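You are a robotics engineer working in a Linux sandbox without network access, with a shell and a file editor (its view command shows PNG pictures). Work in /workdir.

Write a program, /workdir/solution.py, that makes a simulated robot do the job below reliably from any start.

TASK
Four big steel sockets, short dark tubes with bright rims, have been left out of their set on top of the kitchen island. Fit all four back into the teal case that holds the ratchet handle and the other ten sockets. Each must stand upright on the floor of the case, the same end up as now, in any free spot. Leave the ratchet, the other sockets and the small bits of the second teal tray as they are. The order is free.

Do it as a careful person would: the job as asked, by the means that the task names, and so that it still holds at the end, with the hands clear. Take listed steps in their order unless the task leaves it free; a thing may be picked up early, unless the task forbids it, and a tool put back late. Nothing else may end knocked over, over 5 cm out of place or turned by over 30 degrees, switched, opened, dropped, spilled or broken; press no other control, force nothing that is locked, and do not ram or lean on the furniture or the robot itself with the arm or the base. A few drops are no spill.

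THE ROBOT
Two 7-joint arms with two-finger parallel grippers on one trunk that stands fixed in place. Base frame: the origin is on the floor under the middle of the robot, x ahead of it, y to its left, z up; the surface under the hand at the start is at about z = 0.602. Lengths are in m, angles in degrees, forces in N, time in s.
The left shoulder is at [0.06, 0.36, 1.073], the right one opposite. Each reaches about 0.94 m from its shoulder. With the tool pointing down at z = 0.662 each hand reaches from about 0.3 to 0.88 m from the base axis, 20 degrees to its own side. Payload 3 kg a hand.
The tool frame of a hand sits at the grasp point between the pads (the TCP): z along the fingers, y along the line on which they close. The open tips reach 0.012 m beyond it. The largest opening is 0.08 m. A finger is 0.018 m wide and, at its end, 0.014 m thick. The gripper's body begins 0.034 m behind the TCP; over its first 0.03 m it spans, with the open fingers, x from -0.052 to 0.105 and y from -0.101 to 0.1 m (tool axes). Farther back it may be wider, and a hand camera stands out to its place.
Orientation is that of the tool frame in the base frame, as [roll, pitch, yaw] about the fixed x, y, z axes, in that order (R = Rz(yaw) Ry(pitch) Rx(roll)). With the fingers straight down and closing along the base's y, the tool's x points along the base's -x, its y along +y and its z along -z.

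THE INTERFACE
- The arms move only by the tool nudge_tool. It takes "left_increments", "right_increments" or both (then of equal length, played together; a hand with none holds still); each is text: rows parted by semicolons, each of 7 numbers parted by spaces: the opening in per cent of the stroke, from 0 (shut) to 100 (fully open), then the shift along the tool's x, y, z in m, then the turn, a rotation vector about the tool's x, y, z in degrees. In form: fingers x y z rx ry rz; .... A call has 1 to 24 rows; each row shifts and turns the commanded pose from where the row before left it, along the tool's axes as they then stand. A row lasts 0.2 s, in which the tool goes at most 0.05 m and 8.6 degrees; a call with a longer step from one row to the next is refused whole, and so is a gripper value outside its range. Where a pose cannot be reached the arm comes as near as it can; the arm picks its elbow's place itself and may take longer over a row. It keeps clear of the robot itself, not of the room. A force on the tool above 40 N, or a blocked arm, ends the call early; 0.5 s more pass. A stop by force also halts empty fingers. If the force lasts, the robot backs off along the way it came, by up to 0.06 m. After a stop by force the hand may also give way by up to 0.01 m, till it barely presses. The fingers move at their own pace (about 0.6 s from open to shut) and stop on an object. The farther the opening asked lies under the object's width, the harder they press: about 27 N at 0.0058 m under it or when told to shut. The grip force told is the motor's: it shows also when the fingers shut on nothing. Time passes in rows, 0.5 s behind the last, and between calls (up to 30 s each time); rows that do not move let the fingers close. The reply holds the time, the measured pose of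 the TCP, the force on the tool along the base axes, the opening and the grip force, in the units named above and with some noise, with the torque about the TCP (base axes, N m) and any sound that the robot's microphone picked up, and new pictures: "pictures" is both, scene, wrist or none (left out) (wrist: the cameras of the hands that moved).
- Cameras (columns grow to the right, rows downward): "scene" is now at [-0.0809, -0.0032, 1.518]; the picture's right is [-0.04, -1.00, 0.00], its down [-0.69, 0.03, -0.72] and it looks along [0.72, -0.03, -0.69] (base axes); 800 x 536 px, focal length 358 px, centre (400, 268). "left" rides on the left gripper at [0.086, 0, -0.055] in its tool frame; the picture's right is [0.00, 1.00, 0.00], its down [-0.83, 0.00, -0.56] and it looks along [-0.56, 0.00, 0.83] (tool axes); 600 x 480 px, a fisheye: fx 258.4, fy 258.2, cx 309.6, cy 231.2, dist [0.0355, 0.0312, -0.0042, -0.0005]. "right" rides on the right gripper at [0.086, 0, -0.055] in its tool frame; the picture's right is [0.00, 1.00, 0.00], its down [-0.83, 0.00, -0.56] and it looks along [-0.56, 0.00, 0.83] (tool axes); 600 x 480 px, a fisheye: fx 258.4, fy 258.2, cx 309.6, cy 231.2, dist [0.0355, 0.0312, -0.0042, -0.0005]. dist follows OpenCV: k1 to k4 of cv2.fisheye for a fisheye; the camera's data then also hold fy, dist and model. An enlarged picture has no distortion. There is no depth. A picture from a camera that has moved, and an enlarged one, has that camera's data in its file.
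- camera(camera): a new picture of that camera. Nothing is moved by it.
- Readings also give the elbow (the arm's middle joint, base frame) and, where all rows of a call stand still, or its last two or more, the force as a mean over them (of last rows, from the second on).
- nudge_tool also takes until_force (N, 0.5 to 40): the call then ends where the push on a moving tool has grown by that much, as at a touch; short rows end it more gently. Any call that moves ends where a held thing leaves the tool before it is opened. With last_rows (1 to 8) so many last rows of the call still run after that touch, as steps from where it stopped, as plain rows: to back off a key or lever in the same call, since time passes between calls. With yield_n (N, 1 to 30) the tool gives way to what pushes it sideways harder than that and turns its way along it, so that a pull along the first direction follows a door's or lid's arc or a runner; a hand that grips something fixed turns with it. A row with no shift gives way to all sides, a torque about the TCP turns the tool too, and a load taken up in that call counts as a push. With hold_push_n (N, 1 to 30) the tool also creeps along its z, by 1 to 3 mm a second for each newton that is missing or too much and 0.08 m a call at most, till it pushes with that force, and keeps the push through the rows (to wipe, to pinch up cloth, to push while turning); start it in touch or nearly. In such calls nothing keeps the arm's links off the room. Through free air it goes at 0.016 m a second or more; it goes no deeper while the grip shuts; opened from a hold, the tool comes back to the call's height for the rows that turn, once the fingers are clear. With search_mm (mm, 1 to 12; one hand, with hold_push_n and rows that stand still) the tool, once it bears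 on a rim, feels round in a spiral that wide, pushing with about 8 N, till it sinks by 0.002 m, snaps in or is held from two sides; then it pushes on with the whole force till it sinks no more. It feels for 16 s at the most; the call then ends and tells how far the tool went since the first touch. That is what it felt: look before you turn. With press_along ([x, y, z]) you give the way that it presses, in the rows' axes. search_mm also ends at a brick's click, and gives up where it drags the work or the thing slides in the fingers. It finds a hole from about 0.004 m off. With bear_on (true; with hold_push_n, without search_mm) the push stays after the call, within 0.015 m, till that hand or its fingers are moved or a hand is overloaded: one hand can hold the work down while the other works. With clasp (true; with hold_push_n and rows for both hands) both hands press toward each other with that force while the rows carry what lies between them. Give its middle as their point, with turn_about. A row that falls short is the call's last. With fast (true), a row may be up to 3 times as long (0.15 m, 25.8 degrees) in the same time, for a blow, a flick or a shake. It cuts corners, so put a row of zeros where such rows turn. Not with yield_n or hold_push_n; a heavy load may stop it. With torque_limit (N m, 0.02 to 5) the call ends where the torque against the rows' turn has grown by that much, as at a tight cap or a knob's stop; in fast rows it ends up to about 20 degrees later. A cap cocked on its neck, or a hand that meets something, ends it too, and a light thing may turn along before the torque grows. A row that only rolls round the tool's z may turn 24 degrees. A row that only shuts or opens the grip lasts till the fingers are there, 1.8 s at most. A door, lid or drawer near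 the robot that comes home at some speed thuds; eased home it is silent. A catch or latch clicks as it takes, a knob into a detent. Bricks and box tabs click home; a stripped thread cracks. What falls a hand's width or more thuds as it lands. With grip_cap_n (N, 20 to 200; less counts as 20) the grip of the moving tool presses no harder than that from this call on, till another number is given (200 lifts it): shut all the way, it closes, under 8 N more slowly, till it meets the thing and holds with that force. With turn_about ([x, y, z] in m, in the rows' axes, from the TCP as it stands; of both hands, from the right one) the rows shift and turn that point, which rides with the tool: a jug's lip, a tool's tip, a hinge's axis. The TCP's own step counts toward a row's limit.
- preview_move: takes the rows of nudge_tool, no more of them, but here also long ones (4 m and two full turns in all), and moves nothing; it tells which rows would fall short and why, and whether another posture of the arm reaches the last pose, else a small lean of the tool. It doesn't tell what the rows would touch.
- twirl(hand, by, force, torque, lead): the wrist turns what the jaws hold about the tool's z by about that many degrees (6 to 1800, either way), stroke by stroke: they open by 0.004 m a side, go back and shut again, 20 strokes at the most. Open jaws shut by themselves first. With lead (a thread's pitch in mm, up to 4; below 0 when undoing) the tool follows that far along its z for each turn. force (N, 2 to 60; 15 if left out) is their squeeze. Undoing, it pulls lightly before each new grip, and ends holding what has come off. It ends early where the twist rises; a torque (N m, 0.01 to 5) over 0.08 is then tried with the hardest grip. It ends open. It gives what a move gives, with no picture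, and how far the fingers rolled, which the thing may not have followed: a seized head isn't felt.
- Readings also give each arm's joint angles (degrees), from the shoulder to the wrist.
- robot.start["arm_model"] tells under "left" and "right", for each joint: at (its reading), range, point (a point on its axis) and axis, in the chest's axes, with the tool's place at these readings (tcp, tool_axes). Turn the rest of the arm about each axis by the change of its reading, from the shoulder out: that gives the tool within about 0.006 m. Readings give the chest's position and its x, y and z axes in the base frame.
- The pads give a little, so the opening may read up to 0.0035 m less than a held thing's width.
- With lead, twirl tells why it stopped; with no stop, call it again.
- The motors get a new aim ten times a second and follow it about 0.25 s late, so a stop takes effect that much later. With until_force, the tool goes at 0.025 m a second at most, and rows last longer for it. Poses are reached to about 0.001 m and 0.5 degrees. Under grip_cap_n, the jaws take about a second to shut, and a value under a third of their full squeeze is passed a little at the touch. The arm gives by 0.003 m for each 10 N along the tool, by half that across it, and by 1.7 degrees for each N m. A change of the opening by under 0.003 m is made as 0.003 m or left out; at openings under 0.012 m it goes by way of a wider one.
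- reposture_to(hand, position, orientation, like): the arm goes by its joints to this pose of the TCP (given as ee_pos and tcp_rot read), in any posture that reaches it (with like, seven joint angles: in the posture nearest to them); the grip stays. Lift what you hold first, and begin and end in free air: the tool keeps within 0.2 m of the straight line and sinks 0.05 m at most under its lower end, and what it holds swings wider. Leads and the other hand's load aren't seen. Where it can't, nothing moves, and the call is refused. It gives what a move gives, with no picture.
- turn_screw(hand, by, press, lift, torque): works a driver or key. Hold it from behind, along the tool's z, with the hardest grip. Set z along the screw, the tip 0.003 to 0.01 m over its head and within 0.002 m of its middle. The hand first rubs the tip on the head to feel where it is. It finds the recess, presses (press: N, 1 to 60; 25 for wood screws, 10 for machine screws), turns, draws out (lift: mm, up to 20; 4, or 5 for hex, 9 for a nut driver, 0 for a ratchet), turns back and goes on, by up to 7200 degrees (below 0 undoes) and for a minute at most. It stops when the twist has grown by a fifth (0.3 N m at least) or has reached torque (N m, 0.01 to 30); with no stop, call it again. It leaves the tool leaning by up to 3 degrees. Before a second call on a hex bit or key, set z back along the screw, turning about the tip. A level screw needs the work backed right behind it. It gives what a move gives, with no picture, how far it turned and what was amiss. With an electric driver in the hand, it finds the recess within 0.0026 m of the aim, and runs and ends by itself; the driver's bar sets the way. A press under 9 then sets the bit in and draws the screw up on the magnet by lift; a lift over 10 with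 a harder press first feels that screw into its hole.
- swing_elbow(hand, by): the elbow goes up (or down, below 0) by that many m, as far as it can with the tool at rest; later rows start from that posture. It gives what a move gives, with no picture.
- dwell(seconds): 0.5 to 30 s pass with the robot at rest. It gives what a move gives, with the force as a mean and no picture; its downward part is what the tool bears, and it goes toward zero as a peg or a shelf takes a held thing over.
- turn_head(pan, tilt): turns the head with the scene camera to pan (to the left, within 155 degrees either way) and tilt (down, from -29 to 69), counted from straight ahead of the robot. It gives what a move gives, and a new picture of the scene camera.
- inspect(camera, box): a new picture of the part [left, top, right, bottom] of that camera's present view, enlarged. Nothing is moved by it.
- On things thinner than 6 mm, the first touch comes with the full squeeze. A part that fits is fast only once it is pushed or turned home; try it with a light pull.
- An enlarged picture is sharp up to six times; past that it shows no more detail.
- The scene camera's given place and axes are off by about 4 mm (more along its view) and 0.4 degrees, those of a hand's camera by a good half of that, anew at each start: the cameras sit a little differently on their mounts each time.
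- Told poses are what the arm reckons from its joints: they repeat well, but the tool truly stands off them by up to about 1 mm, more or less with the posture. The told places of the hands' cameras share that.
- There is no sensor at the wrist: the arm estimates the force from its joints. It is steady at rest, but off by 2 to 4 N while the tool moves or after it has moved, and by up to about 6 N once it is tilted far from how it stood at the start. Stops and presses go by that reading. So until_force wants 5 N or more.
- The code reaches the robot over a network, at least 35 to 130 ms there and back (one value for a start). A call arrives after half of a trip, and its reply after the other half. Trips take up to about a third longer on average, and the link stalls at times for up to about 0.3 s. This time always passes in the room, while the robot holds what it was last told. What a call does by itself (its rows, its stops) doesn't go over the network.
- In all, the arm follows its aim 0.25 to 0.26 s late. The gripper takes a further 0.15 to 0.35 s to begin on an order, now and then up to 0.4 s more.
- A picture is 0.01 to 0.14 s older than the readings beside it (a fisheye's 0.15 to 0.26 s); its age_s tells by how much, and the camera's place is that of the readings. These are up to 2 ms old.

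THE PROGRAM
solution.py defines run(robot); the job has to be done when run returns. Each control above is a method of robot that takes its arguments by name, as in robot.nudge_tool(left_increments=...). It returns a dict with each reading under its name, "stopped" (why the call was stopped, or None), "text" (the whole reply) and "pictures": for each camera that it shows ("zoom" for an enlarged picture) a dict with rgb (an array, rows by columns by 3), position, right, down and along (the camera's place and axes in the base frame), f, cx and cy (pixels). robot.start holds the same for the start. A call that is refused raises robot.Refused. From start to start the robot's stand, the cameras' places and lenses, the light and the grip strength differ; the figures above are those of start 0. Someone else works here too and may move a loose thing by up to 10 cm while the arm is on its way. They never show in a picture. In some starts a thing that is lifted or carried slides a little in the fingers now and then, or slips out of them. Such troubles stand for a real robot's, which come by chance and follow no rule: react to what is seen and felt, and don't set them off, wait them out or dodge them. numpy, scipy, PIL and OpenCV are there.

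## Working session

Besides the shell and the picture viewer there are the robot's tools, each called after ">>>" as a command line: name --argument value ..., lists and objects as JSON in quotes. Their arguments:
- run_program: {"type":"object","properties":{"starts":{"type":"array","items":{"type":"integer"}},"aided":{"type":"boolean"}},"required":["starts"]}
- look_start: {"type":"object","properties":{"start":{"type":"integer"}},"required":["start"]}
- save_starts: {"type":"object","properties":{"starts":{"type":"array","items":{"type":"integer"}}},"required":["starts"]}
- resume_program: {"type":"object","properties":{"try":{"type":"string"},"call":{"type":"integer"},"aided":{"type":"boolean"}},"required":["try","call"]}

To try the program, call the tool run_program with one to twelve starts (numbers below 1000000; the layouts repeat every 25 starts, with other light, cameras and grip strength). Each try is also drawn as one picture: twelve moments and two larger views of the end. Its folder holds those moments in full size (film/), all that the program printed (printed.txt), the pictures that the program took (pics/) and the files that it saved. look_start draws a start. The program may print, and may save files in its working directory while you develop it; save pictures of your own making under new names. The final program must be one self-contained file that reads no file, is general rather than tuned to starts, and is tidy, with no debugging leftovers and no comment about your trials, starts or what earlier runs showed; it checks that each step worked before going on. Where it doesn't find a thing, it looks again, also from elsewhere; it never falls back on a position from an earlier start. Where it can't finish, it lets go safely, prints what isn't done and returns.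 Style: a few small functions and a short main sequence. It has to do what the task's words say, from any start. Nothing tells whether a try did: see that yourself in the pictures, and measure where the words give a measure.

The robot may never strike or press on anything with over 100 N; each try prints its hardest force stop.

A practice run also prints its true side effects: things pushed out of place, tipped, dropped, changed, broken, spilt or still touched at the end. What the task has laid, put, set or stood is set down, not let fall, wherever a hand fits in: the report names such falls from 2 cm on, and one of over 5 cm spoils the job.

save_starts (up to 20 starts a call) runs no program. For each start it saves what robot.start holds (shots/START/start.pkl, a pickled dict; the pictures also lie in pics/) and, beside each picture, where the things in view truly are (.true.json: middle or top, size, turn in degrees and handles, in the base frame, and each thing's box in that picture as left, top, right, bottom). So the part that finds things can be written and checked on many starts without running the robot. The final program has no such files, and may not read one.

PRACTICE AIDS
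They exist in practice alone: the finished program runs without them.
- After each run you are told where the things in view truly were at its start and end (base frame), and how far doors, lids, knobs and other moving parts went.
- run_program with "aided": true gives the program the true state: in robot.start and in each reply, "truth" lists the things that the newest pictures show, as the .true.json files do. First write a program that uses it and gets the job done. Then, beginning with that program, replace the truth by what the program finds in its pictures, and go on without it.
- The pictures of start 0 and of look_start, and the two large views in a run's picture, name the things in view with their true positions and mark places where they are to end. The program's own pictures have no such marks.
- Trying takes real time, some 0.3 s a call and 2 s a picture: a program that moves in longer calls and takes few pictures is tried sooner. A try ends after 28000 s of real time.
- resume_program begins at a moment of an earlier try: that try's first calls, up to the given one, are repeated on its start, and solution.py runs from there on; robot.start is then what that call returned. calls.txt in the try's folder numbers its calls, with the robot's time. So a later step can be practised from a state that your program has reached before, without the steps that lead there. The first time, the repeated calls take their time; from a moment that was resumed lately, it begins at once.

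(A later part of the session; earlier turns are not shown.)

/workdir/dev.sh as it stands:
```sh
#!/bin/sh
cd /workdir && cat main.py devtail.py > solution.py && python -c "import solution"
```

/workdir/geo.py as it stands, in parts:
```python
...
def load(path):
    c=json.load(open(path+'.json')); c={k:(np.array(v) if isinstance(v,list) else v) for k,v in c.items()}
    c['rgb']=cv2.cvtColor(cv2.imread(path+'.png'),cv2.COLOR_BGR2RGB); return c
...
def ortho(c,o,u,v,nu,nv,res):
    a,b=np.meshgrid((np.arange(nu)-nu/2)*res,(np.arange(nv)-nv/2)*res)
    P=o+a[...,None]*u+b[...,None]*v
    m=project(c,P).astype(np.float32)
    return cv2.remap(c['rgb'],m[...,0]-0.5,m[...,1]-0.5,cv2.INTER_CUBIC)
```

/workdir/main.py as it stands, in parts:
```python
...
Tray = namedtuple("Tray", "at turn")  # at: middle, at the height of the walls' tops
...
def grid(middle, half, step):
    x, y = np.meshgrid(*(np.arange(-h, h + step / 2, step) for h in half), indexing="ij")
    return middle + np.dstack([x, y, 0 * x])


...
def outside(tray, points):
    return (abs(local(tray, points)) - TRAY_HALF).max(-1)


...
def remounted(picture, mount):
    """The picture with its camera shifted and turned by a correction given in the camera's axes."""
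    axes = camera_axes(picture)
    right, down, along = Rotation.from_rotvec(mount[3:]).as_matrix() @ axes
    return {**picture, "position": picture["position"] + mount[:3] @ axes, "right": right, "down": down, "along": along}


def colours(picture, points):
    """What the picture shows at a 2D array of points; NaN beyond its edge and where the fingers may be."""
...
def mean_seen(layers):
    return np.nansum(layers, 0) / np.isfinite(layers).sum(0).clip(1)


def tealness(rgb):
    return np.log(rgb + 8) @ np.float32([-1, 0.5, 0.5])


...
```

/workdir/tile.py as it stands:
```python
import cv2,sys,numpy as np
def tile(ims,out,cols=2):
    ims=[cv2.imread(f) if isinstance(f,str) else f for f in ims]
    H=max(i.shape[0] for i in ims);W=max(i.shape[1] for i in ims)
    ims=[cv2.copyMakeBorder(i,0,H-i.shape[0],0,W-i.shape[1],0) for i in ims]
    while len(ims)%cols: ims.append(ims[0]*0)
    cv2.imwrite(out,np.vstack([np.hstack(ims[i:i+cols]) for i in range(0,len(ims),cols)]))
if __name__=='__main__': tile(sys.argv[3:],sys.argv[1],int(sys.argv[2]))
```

>>> run_program --starts '[1,2,3,4,5,6,7,11]' --aided true

```text
start 1: the program ran to its end; ended at 93 s after 55 calls; force stops 5, the hardest at 58 N; side effects: nut socket tipped; nut socket was dropped, not set down; picture: runs/011_start1/film.png
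truly, at the start (base frame, m): nineteen mm socket middle [0.3, 0.15, 0.935], turned 90.0 degrees; inside of the socket set case top [0.35, -0.047, 0.922], turned 102.0 degrees; eighteen mm socket middle [0.36, 0.15, 0.935], turned 90.0 degrees; seventeen mm socket middle [0.42, 0.22, 0.935], turned 90.0 degrees; sixteen mm socket middle [0.35, 0.2, 0.935], turned 90.0 degrees; white packing foam block middle [0.37, 0.428, 0.942]; ratchet handle middle [0.396, -0.032, 0.931], turned 102.0 degrees; white trim strip middle [0.605, -0.134, 0.922], turned 90.0 degrees; star driver bit middle [0.471, 0.235, 0.926], turned 174.0 degrees; star driver bit middle [0.48, 0.171, 0.926], turned -134.0 degrees; nine mm socket middle [0.35, -0.048, 0.935], turned 102.0 degrees; ten mm socket middle [0.343, -0.016, 0.935], turned 102.0 degrees; eight mm socket middle [0.357, -0.08, 0.935], turned 102.0 degrees; countersink middle [0.368, 0.236, 0.93], turned 156.0 degrees; cross driver bit middle [0.422, 0.15, 0.926], turned 172.0 degrees; eleven mm socket middle [0.336, 0.016, 0.935], turned 102.0 degrees
truly, at the end (base frame, m): inside of the socket set case top [0.35, -0.047, 0.922], turned 102.0 degrees; eighteen mm socket middle [0.37, 0.157, 0.935], turned 95.0 degrees; seventeen mm socket middle [0.43, 0.232, 0.935], turned 90.0 degrees; sixteen mm socket middle [0.356, 0.206, 0.935], turned 94.0 degrees; countersink middle [0.333, 0.182, 0.93], turned -167.0 degrees; countersink middle [0.37, 0.243, 0.93], turned 160.0 degrees; countersink middle [0.315, 0.238, 0.93], turned 137.0 degrees; bit tray middle [0.399, 0.198, 0.927], turned 179.0 degrees; star driver bit middle [0.408, 0.193, 0.926], turned 164.0 degrees; cross driver bit middle [0.432, 0.162, 0.926],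 turned 177.0 degrees; star driver bit middle [0.474, 0.249, 0.926], turned 179.0 degrees; star driver bit middle [0.488, 0.187, 0.926], turned -129.0 degrees; twelve mm socket middle [0.33, 0.049, 0.935], turned 102.0 degrees; eleven mm socket middle [0.336, 0.016, 0.935], turned 102.0 degrees; ten mm socket middle [0.343, -0.016, 0.935], turned 102.0 degrees; white packing foam block middle [0.37, 0.428, 0.942]
nineteen  5 42 (array([ 65., 238.]), 0.615, 90, 127.0)
the socket is no longer where it was
the socket is no longer where it was
the socket is no longer where it was

start 2: the program ran to its end; ended at 200 s after 107 calls; force stops 0; side effects: nut socket tipped; nut socket tipped; picture: runs/011_start2/film.png
truly, at the start (base frame, m): nineteen mm socket middle [0.3, 0.1, 0.935], turned 90.0 degrees; inside of the socket set case top [0.35, -0.097, 0.922], turned 102.0 degrees; eighteen mm socket middle [0.36, 0.1, 0.935], turned 90.0 degrees; seventeen mm socket middle [0.42, 0.17, 0.935], turned 90.0 degrees; sixteen mm socket middle [0.35, 0.15, 0.935], turned 90.0 degrees; white packing foam block middle [0.37, 0.378, 0.942]; star driver bit middle [0.471, 0.184, 0.926], turned 174.0 degrees; star driver bit middle [0.48, 0.121, 0.926], turned -134.0 degrees; countersink middle [0.368, 0.186, 0.93], turned 156.0 degrees; star driver bit middle [0.401, 0.133, 0.926], turned 159.0 degrees; bit tray middle [0.395, 0.138, 0.927], turned 174.0 degrees; white trim strip middle [0.605, -0.185, 0.922], turned 90.0 degrees; ratchet handle middle [0.396, -0.082, 0.931], turned 102.0 degrees; cross driver bit middle [0.422, 0.1, 0.926], turned 172.0 degrees; countersink middle [0.312, 0.186, 0.93], turned 134.0 degrees; nine mm socket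 middle [0.35, -0.098, 0.935], turned 102.0 degrees
truly, at the end (base frame, m): nineteen mm socket middle [0.282, -0.003, 0.935], turned 89.0 degrees; inside of the socket set case top [0.35, -0.097, 0.922], turned 102.0 degrees; eighteen mm socket middle [0.366, 0.096, 0.935], turned 173.0 degrees; seventeen mm socket middle [0.417, 0.172, 0.935], turned 89.0 degrees; sixteen mm socket middle [0.319, 0.002, 0.933], turned 13.0 degrees; twelve mm socket middle [0.341, -0.001, 0.935], turned 97.0 degrees; eleven mm socket middle [0.336, -0.034, 0.935], turned 102.0 degrees; ten mm socket middle [0.343, -0.066, 0.935], turned 102.0 degrees; ratchet handle middle [0.396, -0.082, 0.931], turned 102.0 degrees; nine mm socket middle [0.35, -0.098, 0.935], turned 102.0 degrees; socket set case middle [0.35, -0.097, 0.928], turned 102.0 degrees; cross driver bit middle [0.422, 0.1, 0.926], turned 172.0 degrees; eight mm socket middle [0.357, -0.13, 0.935], turned 102.0 degrees; star driver bit middle [0.401, 0.133, 0.926], turned 159.0 degrees; bit tray middle [0.395, 0.138, 0.927], turned 174.0 degrees; seven mm socket middle [0.364, -0.163, 0.935], turned 102.0 degrees
nineteen  -12 60 (array([-12., -14.]), 0.935, 0, 90.0)
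eighteen  38 -8 (array([18., 22.]), 0.935, 90, 173.0)
seventeen 2 32 (array([ 77., 137.]), 0.935, 0, 89.0)
sixteen m -6 48 (array([  8., -19.]), 0.933, 90, 13.0)

start 3: the program ran to its end; ended at 213 s after 117 calls; force stops 0; side effects: nut socket tipped; nut socket tipped; nut socket tipped; picture: runs/011_start3/film.png
truly, at the start (base frame, m): nineteen mm socket middle [0.35, 0.1, 0.935], turned 90.0 degrees; inside of the socket set case top [0.4, -0.097, 0.922], turned 102.0 degrees; eighteen mm socket middle [0.41, 0.1, 0.935], turned 90.0 degrees; seventeen mm socket middle [0.47, 0.17, 0.935], turned 90.0 degrees; sixteen mm socket middle [0.4, 0.15, 0.935], turned 90.0 degrees; white packing foam block middle [0.42, 0.378, 0.942]; ratchet handle middle [0.446, -0.082, 0.931], turned 102.0 degrees; countersink middle [0.418, 0.186, 0.93], turned 156.0 degrees; nine mm socket middle [0.4, -0.098, 0.935], turned 102.0 degrees; eight mm socket middle [0.407, -0.131, 0.935], turned 102.0 degrees; ten mm socket middle [0.393, -0.066, 0.935], turned 102.0 degrees; countersink middle [0.362, 0.186, 0.93], turned 134.0 degrees; seven mm socket middle [0.414, -0.163, 0.935], turned 102.0 degrees; eleven mm socket middle [0.386, -0.034, 0.935], turned 102.0 degrees; socket set case middle [0.4, -0.097, 0.928], turned 102.0 degrees; star driver bit middle [0.521, 0.184, 0.926], turned 174.0 degrees
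truly, at the end (base frame, m): nineteen mm socket middle [0.339, 0.019, 0.952], turned 59.0 degrees; inside of the socket set case top [0.4, -0.097, 0.922], turned 102.0 degrees; eighteen mm socket middle [0.357, 0.042, 0.929], turned -157.0 degrees; seventeen mm socket middle [0.397, 0.052, 0.939], turned 21.0 degrees; sixteen mm socket middle [0.373, -0.01, 0.933], turned 14.0 degrees; twelve mm socket middle [0.394, -0.007, 0.935], turned 110.0 degrees; eleven mm socket middle [0.386, -0.034, 0.935], turned 102.0 degrees; ten mm socket middle [0.393, -0.066, 0.935], turned 102.0 degrees; ratchet handle middle [0.446, -0.082, 0.931], turned 102.0 degrees; nine mm socket middle [0.4, -0.098, 0.935], turned 102.0 degrees; socket set case middle [0.4, -0.097, 0.928], turned 102.0 degrees; cross driver bit middle [0.472, 0.1, 0.926], turned 172.0 degrees; eight mm socket middle [0.407, -0.131, 0.935], turned 102.0 degrees; star driver bit middle [0.451, 0.133, 0.926], turned 159.0 degrees; seven mm socket middle [0.414, -0.163, 0.935], turned 102.0 degrees; bit tray middle [0.445, 0.138, 0.927], turned 174.0 degrees
nineteen  -4 51 (array([-2.,  0.]), 0.952, 0, 60.0)
eighteen  31 0 (array([-18., -17.]), 0.93, 90, 21.0)
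seventeen 24 4 (array([ -8., -10.]), 0.939, 47, 21.0)
sixteen m -2 45 (array([ 11., -36.]), 0.933, 90, 14.0)

start 4: the program crashed; ended at 82 s after 43 calls; force stops 3, the hardest at 51 N; side effects: nut socket tipped; foam block was pushed out of place; nut socket was dropped, not set down; picture: runs/011_start4/film.png
truly, at the start (base frame, m): nineteen mm socket middle [0.3, 0.15, 0.935], turned 90.0 degrees; inside of the socket set case top [0.35, -0.047, 0.922], turned 102.0 degrees; eighteen mm socket middle [0.36, 0.15, 0.935], turned 90.0 degrees; seventeen mm socket middle [0.42, 0.22, 0.935], turned 90.0 degrees; sixteen mm socket middle [0.35, 0.2, 0.935], turned 90.0 degrees; white packing foam block middle [0.37, 0.428, 0.942]; star driver bit middle [0.471, 0.235, 0.926], turned 174.0 degrees; cup hinge middle [0.386, 0.638, 0.926], turned 86.0 degrees; countersink middle [0.368, 0.236, 0.93], turned 156.0 degrees; white trim strip middle [0.605, -0.134, 0.922], turned 90.0 degrees; star driver bit middle [0.48, 0.171, 0.926], turned -134.0 degrees; ratchet handle middle [0.396, -0.032, 0.931], turned 102.0 degrees; star driver bit middle [0.401, 0.183, 0.926], turned 159.0 degrees; bit tray middle [0.395, 0.188, 0.927], turned 174.0 degrees; cup hinge middle [0.31, 0.628, 0.926], turned 94.0 degrees; countersink middle [0.312, 0.236, 0.93], turned 134.0 degrees
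truly, at the end (base frame, m): inside of the socket set case top [0.35, -0.047, 0.922], turned 102.0 degrees; eighteen mm socket middle [0.36, 0.15, 0.935], turned 90.0 degrees; seventeen mm socket middle [0.42, 0.22, 0.935], turned 90.0 degrees; sixteen mm socket middle [0.35, 0.2, 0.935], turned 90.0 degrees; white packing foam block middle [0.446, 0.517, 0.627]; cream panel offcut middle [0.365, -0.579, 0.926], turned 76.0 degrees; cup hinge middle [0.386, 0.638, 0.926], turned 86.0 degrees; cup hinge middle [0.31, 0.628, 0.926], turned 94.0 degrees; east island top drawer middle [0.391, 0.33, 0.667], slid to 0.0 (shut 0.0, open 0.4); white rag middle [0.337, -0.28, 0.918], its own corners [[0.423, -0.326, 0.918], [0.364, -0.189, 0.92], [0.252, -0.234, 0.907], [0.304, -0.372, 0.918]], 100% lying open
truly, parts that move: east island top drawer slides from 0 (shut) to 400 (open) mm: 0 at the start, 0 to 0 on the way, 0 at the end
nineteen  41 4 (array([363., 551.]), 0.615, 90, 113.0)
Traceback (most recent call last):
  File "solution.py", line 508, in run
    hand.view(focus, y, -15, 0.1)
    ~~~~~~~~~^^^^^^^^^^^^^^^^^^^^
  File "solution.py", line 323, in view
    self.move(focus - attitude(yaw, pitch).apply([0.07 - 0.29 * distance, 0, distance]), yaw, pitch)
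    ~~~~~~~~~^^^^^^^^^^^^^^^^^^^^^^^^^^^^^^^^^^^^^^^^^^^^^^^^^^^^^^^^^^^^^^^^^^^^^^^^^^^^^^^^^^^^^^^
  File "solution.py", line 309, in move
    self.play([[*a.inv().apply(shift / count), *(a.inv() * b).as_rotvec(degrees=True)]
    ~~~~~~~~~^^^^^^^^^^^^^^^^^^^^^^^^^^^^^^^^^^^^^^^^^^^^^^^^^^^^^^^^^^^^^^^^^^^^^^^^^
  File "solution.py", line 299, in play
    self.reply = self.robot.nudge_tool(**{f"{self.side}_increments": ";".join(rows[first:first + 24])}, **options)
                 ~~~~~~~~~~~~~~~~~~~~~^^^^^^^^^^^^^^^^^^^^^^^^^^^^^^^^^^^^^^^^^^^^^^^^^^^^^^^^^^^^^^^^^^^^^^^^^^^^
Refused: row 1 steps farther than a row can; nothing moved

start 5: the program ran to its end; ended at 193 s after 105 calls; force stops 5, the hardest at 71 N; side effects: nut socket tipped; nut socket tipped; nut socket tipped; star driver bit was pushed out of place; bit tray is still touched; nut socket was dropped, not set down; picture: runs/011_start5/film.png
truly, at the start (base frame, m): nineteen mm socket middle [0.3, 0.1, 0.935], turned 90.0 degrees; inside of the socket set case top [0.35, -0.097, 0.922], turned 102.0 degrees; eighteen mm socket middle [0.36, 0.1, 0.935], turned 90.0 degrees; seventeen mm socket middle [0.42, 0.17, 0.935], turned 90.0 degrees; sixteen mm socket middle [0.35, 0.15, 0.935], turned 90.0 degrees; white trim strip middle [0.605, -0.184, 0.922], turned 90.0 degrees; ratchet handle middle [0.396, -0.082, 0.931], turned 102.0 degrees; white packing foam block middle [0.37, 0.378, 0.942]; eight mm socket middle [0.357, -0.13, 0.935], turned 102.0 degrees; nine mm socket middle [0.35, -0.098, 0.935], turned 102.0 degrees; seven mm socket middle [0.364, -0.163, 0.935], turned 102.0 degrees; ten mm socket middle [0.343, -0.066, 0.935], turned 102.0 degrees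; six mm socket middle [0.371, -0.195, 0.935], turned 102.0 degrees; socket set case middle [0.35, -0.097, 0.928], turned 102.0 degrees; eleven mm socket middle [0.336, -0.034, 0.935], turned 102.0 degrees; star driver bit middle [0.48, 0.121, 0.926], turned -134.0 degrees
truly, at the end (base frame, m): nineteen mm socket middle [0.35, 0.079, 0.935], turned -175.0 degrees; inside of the socket set case top [0.35, -0.097, 0.922], turned 102.0 degrees; eighteen mm socket middle [0.389, 0.084, 0.935], turned 101.0 degrees; seventeen mm socket middle [0.341, 0.043, 0.947], turned 48.0 degrees; sixteen mm socket middle [0.39, 0.129, 0.614], turned -72.0 degrees; star driver bit middle [0.421, 0.14, 0.925], turned -145.0 degrees; bit tray middle [0.407, 0.132, 0.927], turned -175.0 degrees; cross driver bit middle [0.446, 0.099, 0.925], turned -176.0 degrees; countersink middle [0.374, 0.172, 0.93], turned 169.0 degrees; countersink middle [0.347, 0.104, 0.93], turned -157.0 degrees; star driver bit middle [0.496, 0.132, 0.925], turned -121.0 degrees; star driver bit middle [0.474, 0.192, 0.925], turned -175.0 degrees; countersink middle [0.321, 0.157, 0.93], turned 149.0 degrees; twelve mm socket middle [0.33, -0.001, 0.935], turned 102.0 degrees; eleven mm socket middle [0.336, -0.034, 0.935], turned 102.0 degrees; ten mm socket middle [0.343, -0.066, 0.935], turned 102.0 degrees
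nineteen  53 -7 (array([33., 19.]), 0.935, 90, 173.0)
a finger met something beside the socket
seventeen 22 6 (array([-3., -8.]), 0.94, 47, 41.0)
sixteen m 44 -7 (array([63., 53.]), 0.614, 90, -72.0)

start 6: the program ran to its end; ended at 192 s after 103 calls; force stops 0; side effects: nut socket tipped; nut socket tipped; nut socket tipped; picture: runs/011_start6/film.png
truly, at the start (base frame, m): nineteen mm socket middle [0.35, 0.1, 0.935], turned 90.0 degrees; inside of the socket set case top [0.4, -0.097, 0.922], turned 102.0 degrees; eighteen mm socket middle [0.41, 0.1, 0.935], turned 90.0 degrees; seventeen mm socket middle [0.47, 0.17, 0.935], turned 90.0 degrees; sixteen mm socket middle [0.4, 0.15, 0.935], turned 90.0 degrees; white packing foam block middle [0.42, 0.378, 0.942]; ratchet handle middle [0.446, -0.082, 0.931], turned 102.0 degrees; white trim strip middle [0.655, -0.184, 0.922], turned 90.0 degrees; eight mm socket middle [0.407, -0.13, 0.935], turned 102.0 degrees; nine mm socket middle [0.4, -0.098, 0.935], turned 102.0 degrees; seven mm socket middle [0.414, -0.163, 0.935], turned 102.0 degrees; countersink middle [0.418, 0.186, 0.93], turned 156.0 degrees; ten mm socket middle [0.393, -0.066, 0.935], turned 102.0 degrees; six mm socket middle [0.421, -0.195, 0.935], turned 102.0 degrees; socket set case middle [0.4, -0.097, 0.928], turned 102.0 degrees; eleven mm socket middle [0.386, -0.034, 0.935], turned 102.0 degrees
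truly, at the end (base frame, m): nineteen mm socket middle [0.331, 0.051, 0.93], turned 13.0 degrees; inside of the socket set case top [0.4, -0.097, 0.922], turned 102.0 degrees; eighteen mm socket middle [0.373, 0.048, 0.929], turned -141.0 degrees; seventeen mm socket middle [0.497, 0.157, 0.935], turned 90.0 degrees; sixteen mm socket middle [0.423, 0.107, 0.934], turned 175.0 degrees; cross driver bit middle [0.472, 0.1, 0.926], turned 172.0 degrees; star driver bit middle [0.53, 0.121, 0.926], turned -134.0 degrees; star driver bit middle [0.451, 0.133, 0.926], turned 159.0 degrees; bit tray middle [0.445, 0.138, 0.927], turned 174.0 degrees; star driver bit middle [0.521, 0.185, 0.926], turned 174.0 degrees; countersink middle [0.418, 0.186, 0.93], turned 156.0 degrees; countersink middle [0.374, 0.132, 0.93], turned -170.0 degrees; twelve mm socket middle [0.38, -0.001, 0.935], turned 102.0 degrees; countersink middle [0.362, 0.186, 0.93], turned 134.0 degrees; eleven mm socket middle [0.387, -0.034, 0.935], turned 102.0 degrees; ten mm socket middle [0.393, -0.066, 0.935], turned 102.0 degrees
nineteen  5 42 (array([-14.,  22.]), 0.93, 90, 13.0)
eighteen  28 5 (array([-19., -14.]), 0.929, 90, -141.0)
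the socket is no longer where it was
sixteen m 49 -13 (array([44., 25.]), 0.934, 90, 175.0)

start 7: the program ran to its end; ended at 98 s after 54 calls; force stops 6, the hardest at 78 N; side effects: nut socket tipped; nut socket tipped; nut socket tipped; nut socket tipped; countersink was pushed out of place; countersink was pushed out of place; picture: runs/011_start7/film.png
truly, at the start (base frame, m): nineteen mm socket middle [0.3, 0.15, 0.935], turned 90.0 degrees; inside of the socket set case top [0.35, -0.047, 0.922], turned 102.0 degrees; eighteen mm socket middle [0.36, 0.15, 0.935], turned 90.0 degrees; seventeen mm socket middle [0.42, 0.22, 0.935], turned 90.0 degrees; sixteen mm socket middle [0.35, 0.2, 0.935], turned 90.0 degrees; white packing foam block middle [0.37, 0.428, 0.942]; white trim strip middle [0.605, -0.135, 0.922], turned 90.0 degrees; ratchet handle middle [0.396, -0.032, 0.931], turned 102.0 degrees; star driver bit middle [0.471, 0.234, 0.926], turned 174.0 degrees; eight mm socket middle [0.357, -0.081, 0.935], turned 102.0 degrees; seven mm socket middle [0.364, -0.113, 0.935], turned 102.0 degrees; nine mm socket middle [0.35, -0.048, 0.935], turned 102.0 degrees; countersink middle [0.368, 0.236, 0.93], turned 156.0 degrees; six mm socket middle [0.371, -0.145, 0.935], turned 102.0 degrees; ten mm socket middle [0.343, -0.016, 0.935], turned 102.0 degrees; socket set case middle [0.35, -0.047, 0.928], turned 102.0 degrees
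truly, at the end (base frame, m): nineteen mm socket middle [0.68, 0.132, 0.615], turned 180.0 degrees; inside of the socket set case top [0.35, -0.047, 0.922], turned 102.0 degrees; eighteen mm socket middle [0.617, 0.19, 0.615], turned 151.0 degrees; seventeen mm socket middle [0.583, 0.223, 0.614], turned -145.0 degrees; sixteen mm socket middle [0.616, 0.243, 0.614], turned 159.0 degrees; twelve mm socket middle [0.33, 0.049, 0.935], turned 102.0 degrees; eleven mm socket middle [0.336, 0.016, 0.935], turned 102.0 degrees; ten mm socket middle [0.343, -0.016, 0.935], turned 102.0 degrees; white packing foam block middle [0.37, 0.429, 0.942]; ratchet handle middle [0.396, -0.032, 0.931], turned 102.0 degrees; nine mm socket middle [0.35, -0.048, 0.935], turned 102.0 degrees; socket set case middle [0.35, -0.047, 0.928], turned 102.0 degrees; eight mm socket middle [0.357, -0.081, 0.935], turned 102.0 degrees; cream panel offcut middle [0.365, -0.58, 0.926], turned 76.0 degrees; fifteen mm socket middle [0.309, -0.091, 0.935], turned 102.0 degrees; seven mm socket middle [0.364, -0.113, 0.935], turned 102.0 degrees
truly, parts that move: east island top drawer slides from 0 (shut) to 400 (open) mm: -0 at the start, -0 to -0 on the way, -0 at the end
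nineteen  1 46 (array([383.,  58.]), 0.615, 90, -179.0)
the hand did not get over the socket
the socket is no longer where it was
the socket is no longer where it was

start 11: the program ran to its end; ended at 245 s after 127 calls; force stops 0; side effects: nut socket tipped; nut socket tipped; nut socket tipped; nut socket tipped; picture: runs/011_start11/film.png
truly, at the start (base frame, m): nineteen mm socket middle [0.45, 0.05, 0.935], turned 90.0 degrees; inside of the socket set case top [0.5, -0.147, 0.922], turned 102.0 degrees; eighteen mm socket middle [0.51, 0.05, 0.935], turned 90.0 degrees; seventeen mm socket middle [0.57, 0.12, 0.935], turned 90.0 degrees; sixteen mm socket middle [0.5, 0.1, 0.935], turned 90.0 degrees; fifteen mm socket middle [0.459, -0.191, 0.935], turned 102.0 degrees; fourteen mm socket middle [0.466, -0.223, 0.935], turned 102.0 degrees; eight mm socket middle [0.507, -0.18, 0.935], turned 102.0 degrees; seven mm socket middle [0.514, -0.213, 0.935], turned 102.0 degrees; thirteen mm socket middle [0.473, -0.255, 0.935], turned 102.0 degrees; nine mm socket middle [0.5, -0.148, 0.935], turned 102.0 degrees; six mm socket middle [0.521, -0.245, 0.935], turned 102.0 degrees; ten mm socket middle [0.493, -0.116, 0.935], turned 102.0 degrees; socket set case middle [0.5, -0.147, 0.928], turned 102.0 degrees; ratchet handle middle [0.546, -0.132, 0.931], turned 102.0 degrees; countersink middle [0.518, 0.136, 0.93], turned 156.0 degrees
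truly, at the end (base frame, m): inside of the socket set case top [0.5, -0.147, 0.922], turned 102.0 degrees; eighteen mm socket middle [0.463, 0.007, 0.929], turned -11.0 degrees; seventeen mm socket middle [0.487, -0.049, 0.934], turned 23.0 degrees; sixteen mm socket middle [0.461, -0.042, 0.945], turned 63.0 degrees; eleven mm socket middle [0.487, -0.083, 0.935], turned 102.0 degrees; twelve mm socket middle [0.471, -0.066, 0.935], turned 104.0 degrees; ten mm socket middle [0.493, -0.116, 0.935], turned 102.0 degrees; cross driver bit middle [0.572, 0.051, 0.926], turned 172.0 degrees; ratchet handle middle [0.546, -0.132, 0.931], turned 102.0 degrees; nine mm socket middle [0.5, -0.148, 0.935], turned 102.0 degrees; socket set case middle [0.5, -0.147, 0.928], turned 102.0 degrees; star driver bit middle [0.551, 0.083, 0.926], turned 159.0 degrees; countersink middle [0.475, 0.078, 0.93], turned -173.0 degrees; bit tray middle [0.545, 0.088, 0.927], turned 174.0 degrees; eight mm socket middle [0.507, -0.18, 0.935], turned 102.0 degrees; star driver bit middle [0.63, 0.071, 0.926], turned -134.0 degrees
nineteen  47 0 (array([ -7., -28.]), 0.93, 90, -6.0)
eighteen  -1 40 (array([-14.,  27.]), 0.929, 90, -11.0)
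seventeen -4 39 (array([  1., -28.]), 0.934, 90, 23.0)
sixteen m -9 53 (array([  1., -10.]), 0.945, 38, 63.0)
```

```bash
cd /workdir && ./dev.sh; cat > fdata.py <<'E'
import pickle,glob,numpy as np
def cases():
    out=[]
    for f in sorted(glob.glob('runs/01[1-9]_start*/fallen.pkl')):
        for d in pickle.load(open(f,'rb')):
            if d['truth']['centre'][2]>0.9: d['id']=f.split('/')[1]+d['name'][:5]; out.append(d)
    return out
E
python - <<'E'
from fdata import *
import cv2,geo
from tile import tile
ims=[]
C=cases()
for i,d in enumerate(C):
    c=np.array(d['truth']['centre']);print(i,d['id'],c,d['truth']['tilt'],d['truth']['yaw'])
    row=[]
    for p,_ in [d['wide'][2]]+d['close'][:4]:
        p={k:(np.array(v) if isinstance(v,list) else v) for k,v in p.items()}
        a=c-p['position'];a/=np.linalg.norm(a);r=np.cross(p['down'],a);r/=np.linalg.norm(r)
        row.append(geo.ortho(p,c,r,np.cross(a,r),160,160,0.00035)[...,::-1].copy())
    cv2.putText(row[0],str(i),(3,18),0,0.6,(0,255,255),2)
    ims.append(np.hstack(row))
tile(ims,'a.png',2)
E
```

```text
0 011_start11ninet [ 0.441 -0.005  0.93 ] 90 -6.0
1 011_start11eight [0.463 0.007 0.929] 90 -11.0
2 011_start11seven [ 0.487 -0.049  0.934] 90 23.0
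3 011_start11sixte [ 0.461 -0.042  0.945] 38 63.0
4 011_start2eight [0.366 0.096 0.935] 90 173.0
5 011_start2sixte [0.319 0.002 0.933] 90 13.0
6 011_start3eight [0.376 0.05  0.93 ] 90 21.0
7 011_start3seven [0.397 0.052 0.939] 47 21.0
8 011_start3sixte [ 0.373 -0.01   0.933] 90 14.0
9 011_start5ninet [0.331 0.098 0.935] 90 173.0
10 011_start5seven [0.35  0.052 0.94 ] 47 41.0
11 011_start6ninet [0.331 0.051 0.93 ] 90 13.0
12 011_start6eight [0.373 0.048 0.929] 90 -141.0
13 011_start6sixte [0.423 0.107 0.934] 90 175.0
```

View /workdir/a.png

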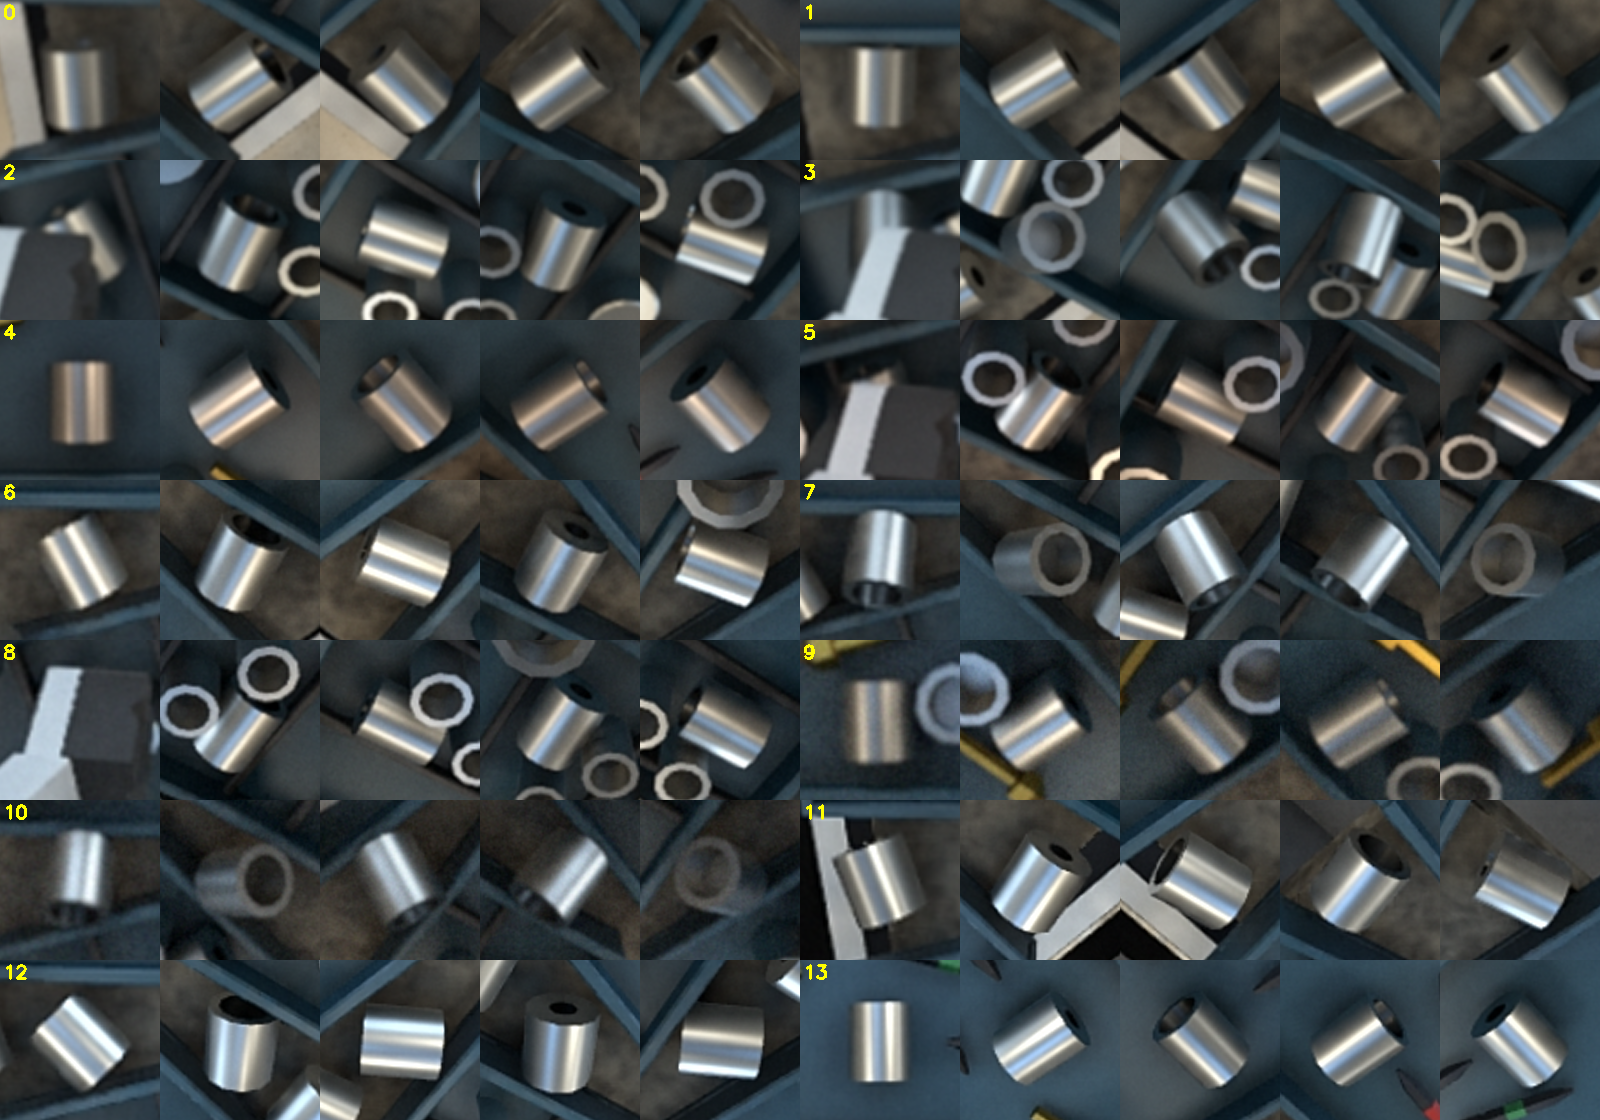

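```bash
cd /workdir && cat > t8.py <<'E'
from fdata import *
import main as S,cv2
from scipy import ndimage
from tile import tile
ims=[];seen=set()
for d in cases():
    if d['id'][:11] in seen: continue
    seen.add(d['id'][:11])
    tray=S.Tray(*d['scene'][1]);pics=[p for p,_ in d['wide']]
    pts=S.grid(tray.at-0.011*S.UP,[0.15,0.1],0.001)
    rgb=S.mean_seen([S.colours(p,pts) for p in pics[2:]])
    T=np.array([S.tealness(S.colours(p,pts)) for p in pics])
    m=S.mean_seen(T[2:]);loc=m-ndimage.median_filter(m,25)
    mall=S.mean_seen(T);loc2=mall-ndimage.median_filter(mall,25)
    def col(t,a,b):
        im=np.dstack([(t*200+128).clip(0,255)]*3).astype(np.uint8);im[t<a]=(255,0,0);im[t<b]=(0,0,255);return im
    ims.append(np.hstack([rgb[...,::-1].clip(0,255).astype(np.uint8),col(loc,-0.13,-0.5),col(loc2,-0.13,-0.5),col(np.nan_to_num(np.fmin.reduce(T)),-0.2,-0.4)]))
    print(np.median(m[S.outside(tray,pts)<0]).round(2),end=' ')
tile(ims,'a.png',2)
E
python t8.py
```

```text
0.3 0.22 0.22 0.32 0.33 0.3 0.31 0.36 0.37 0.37 
```

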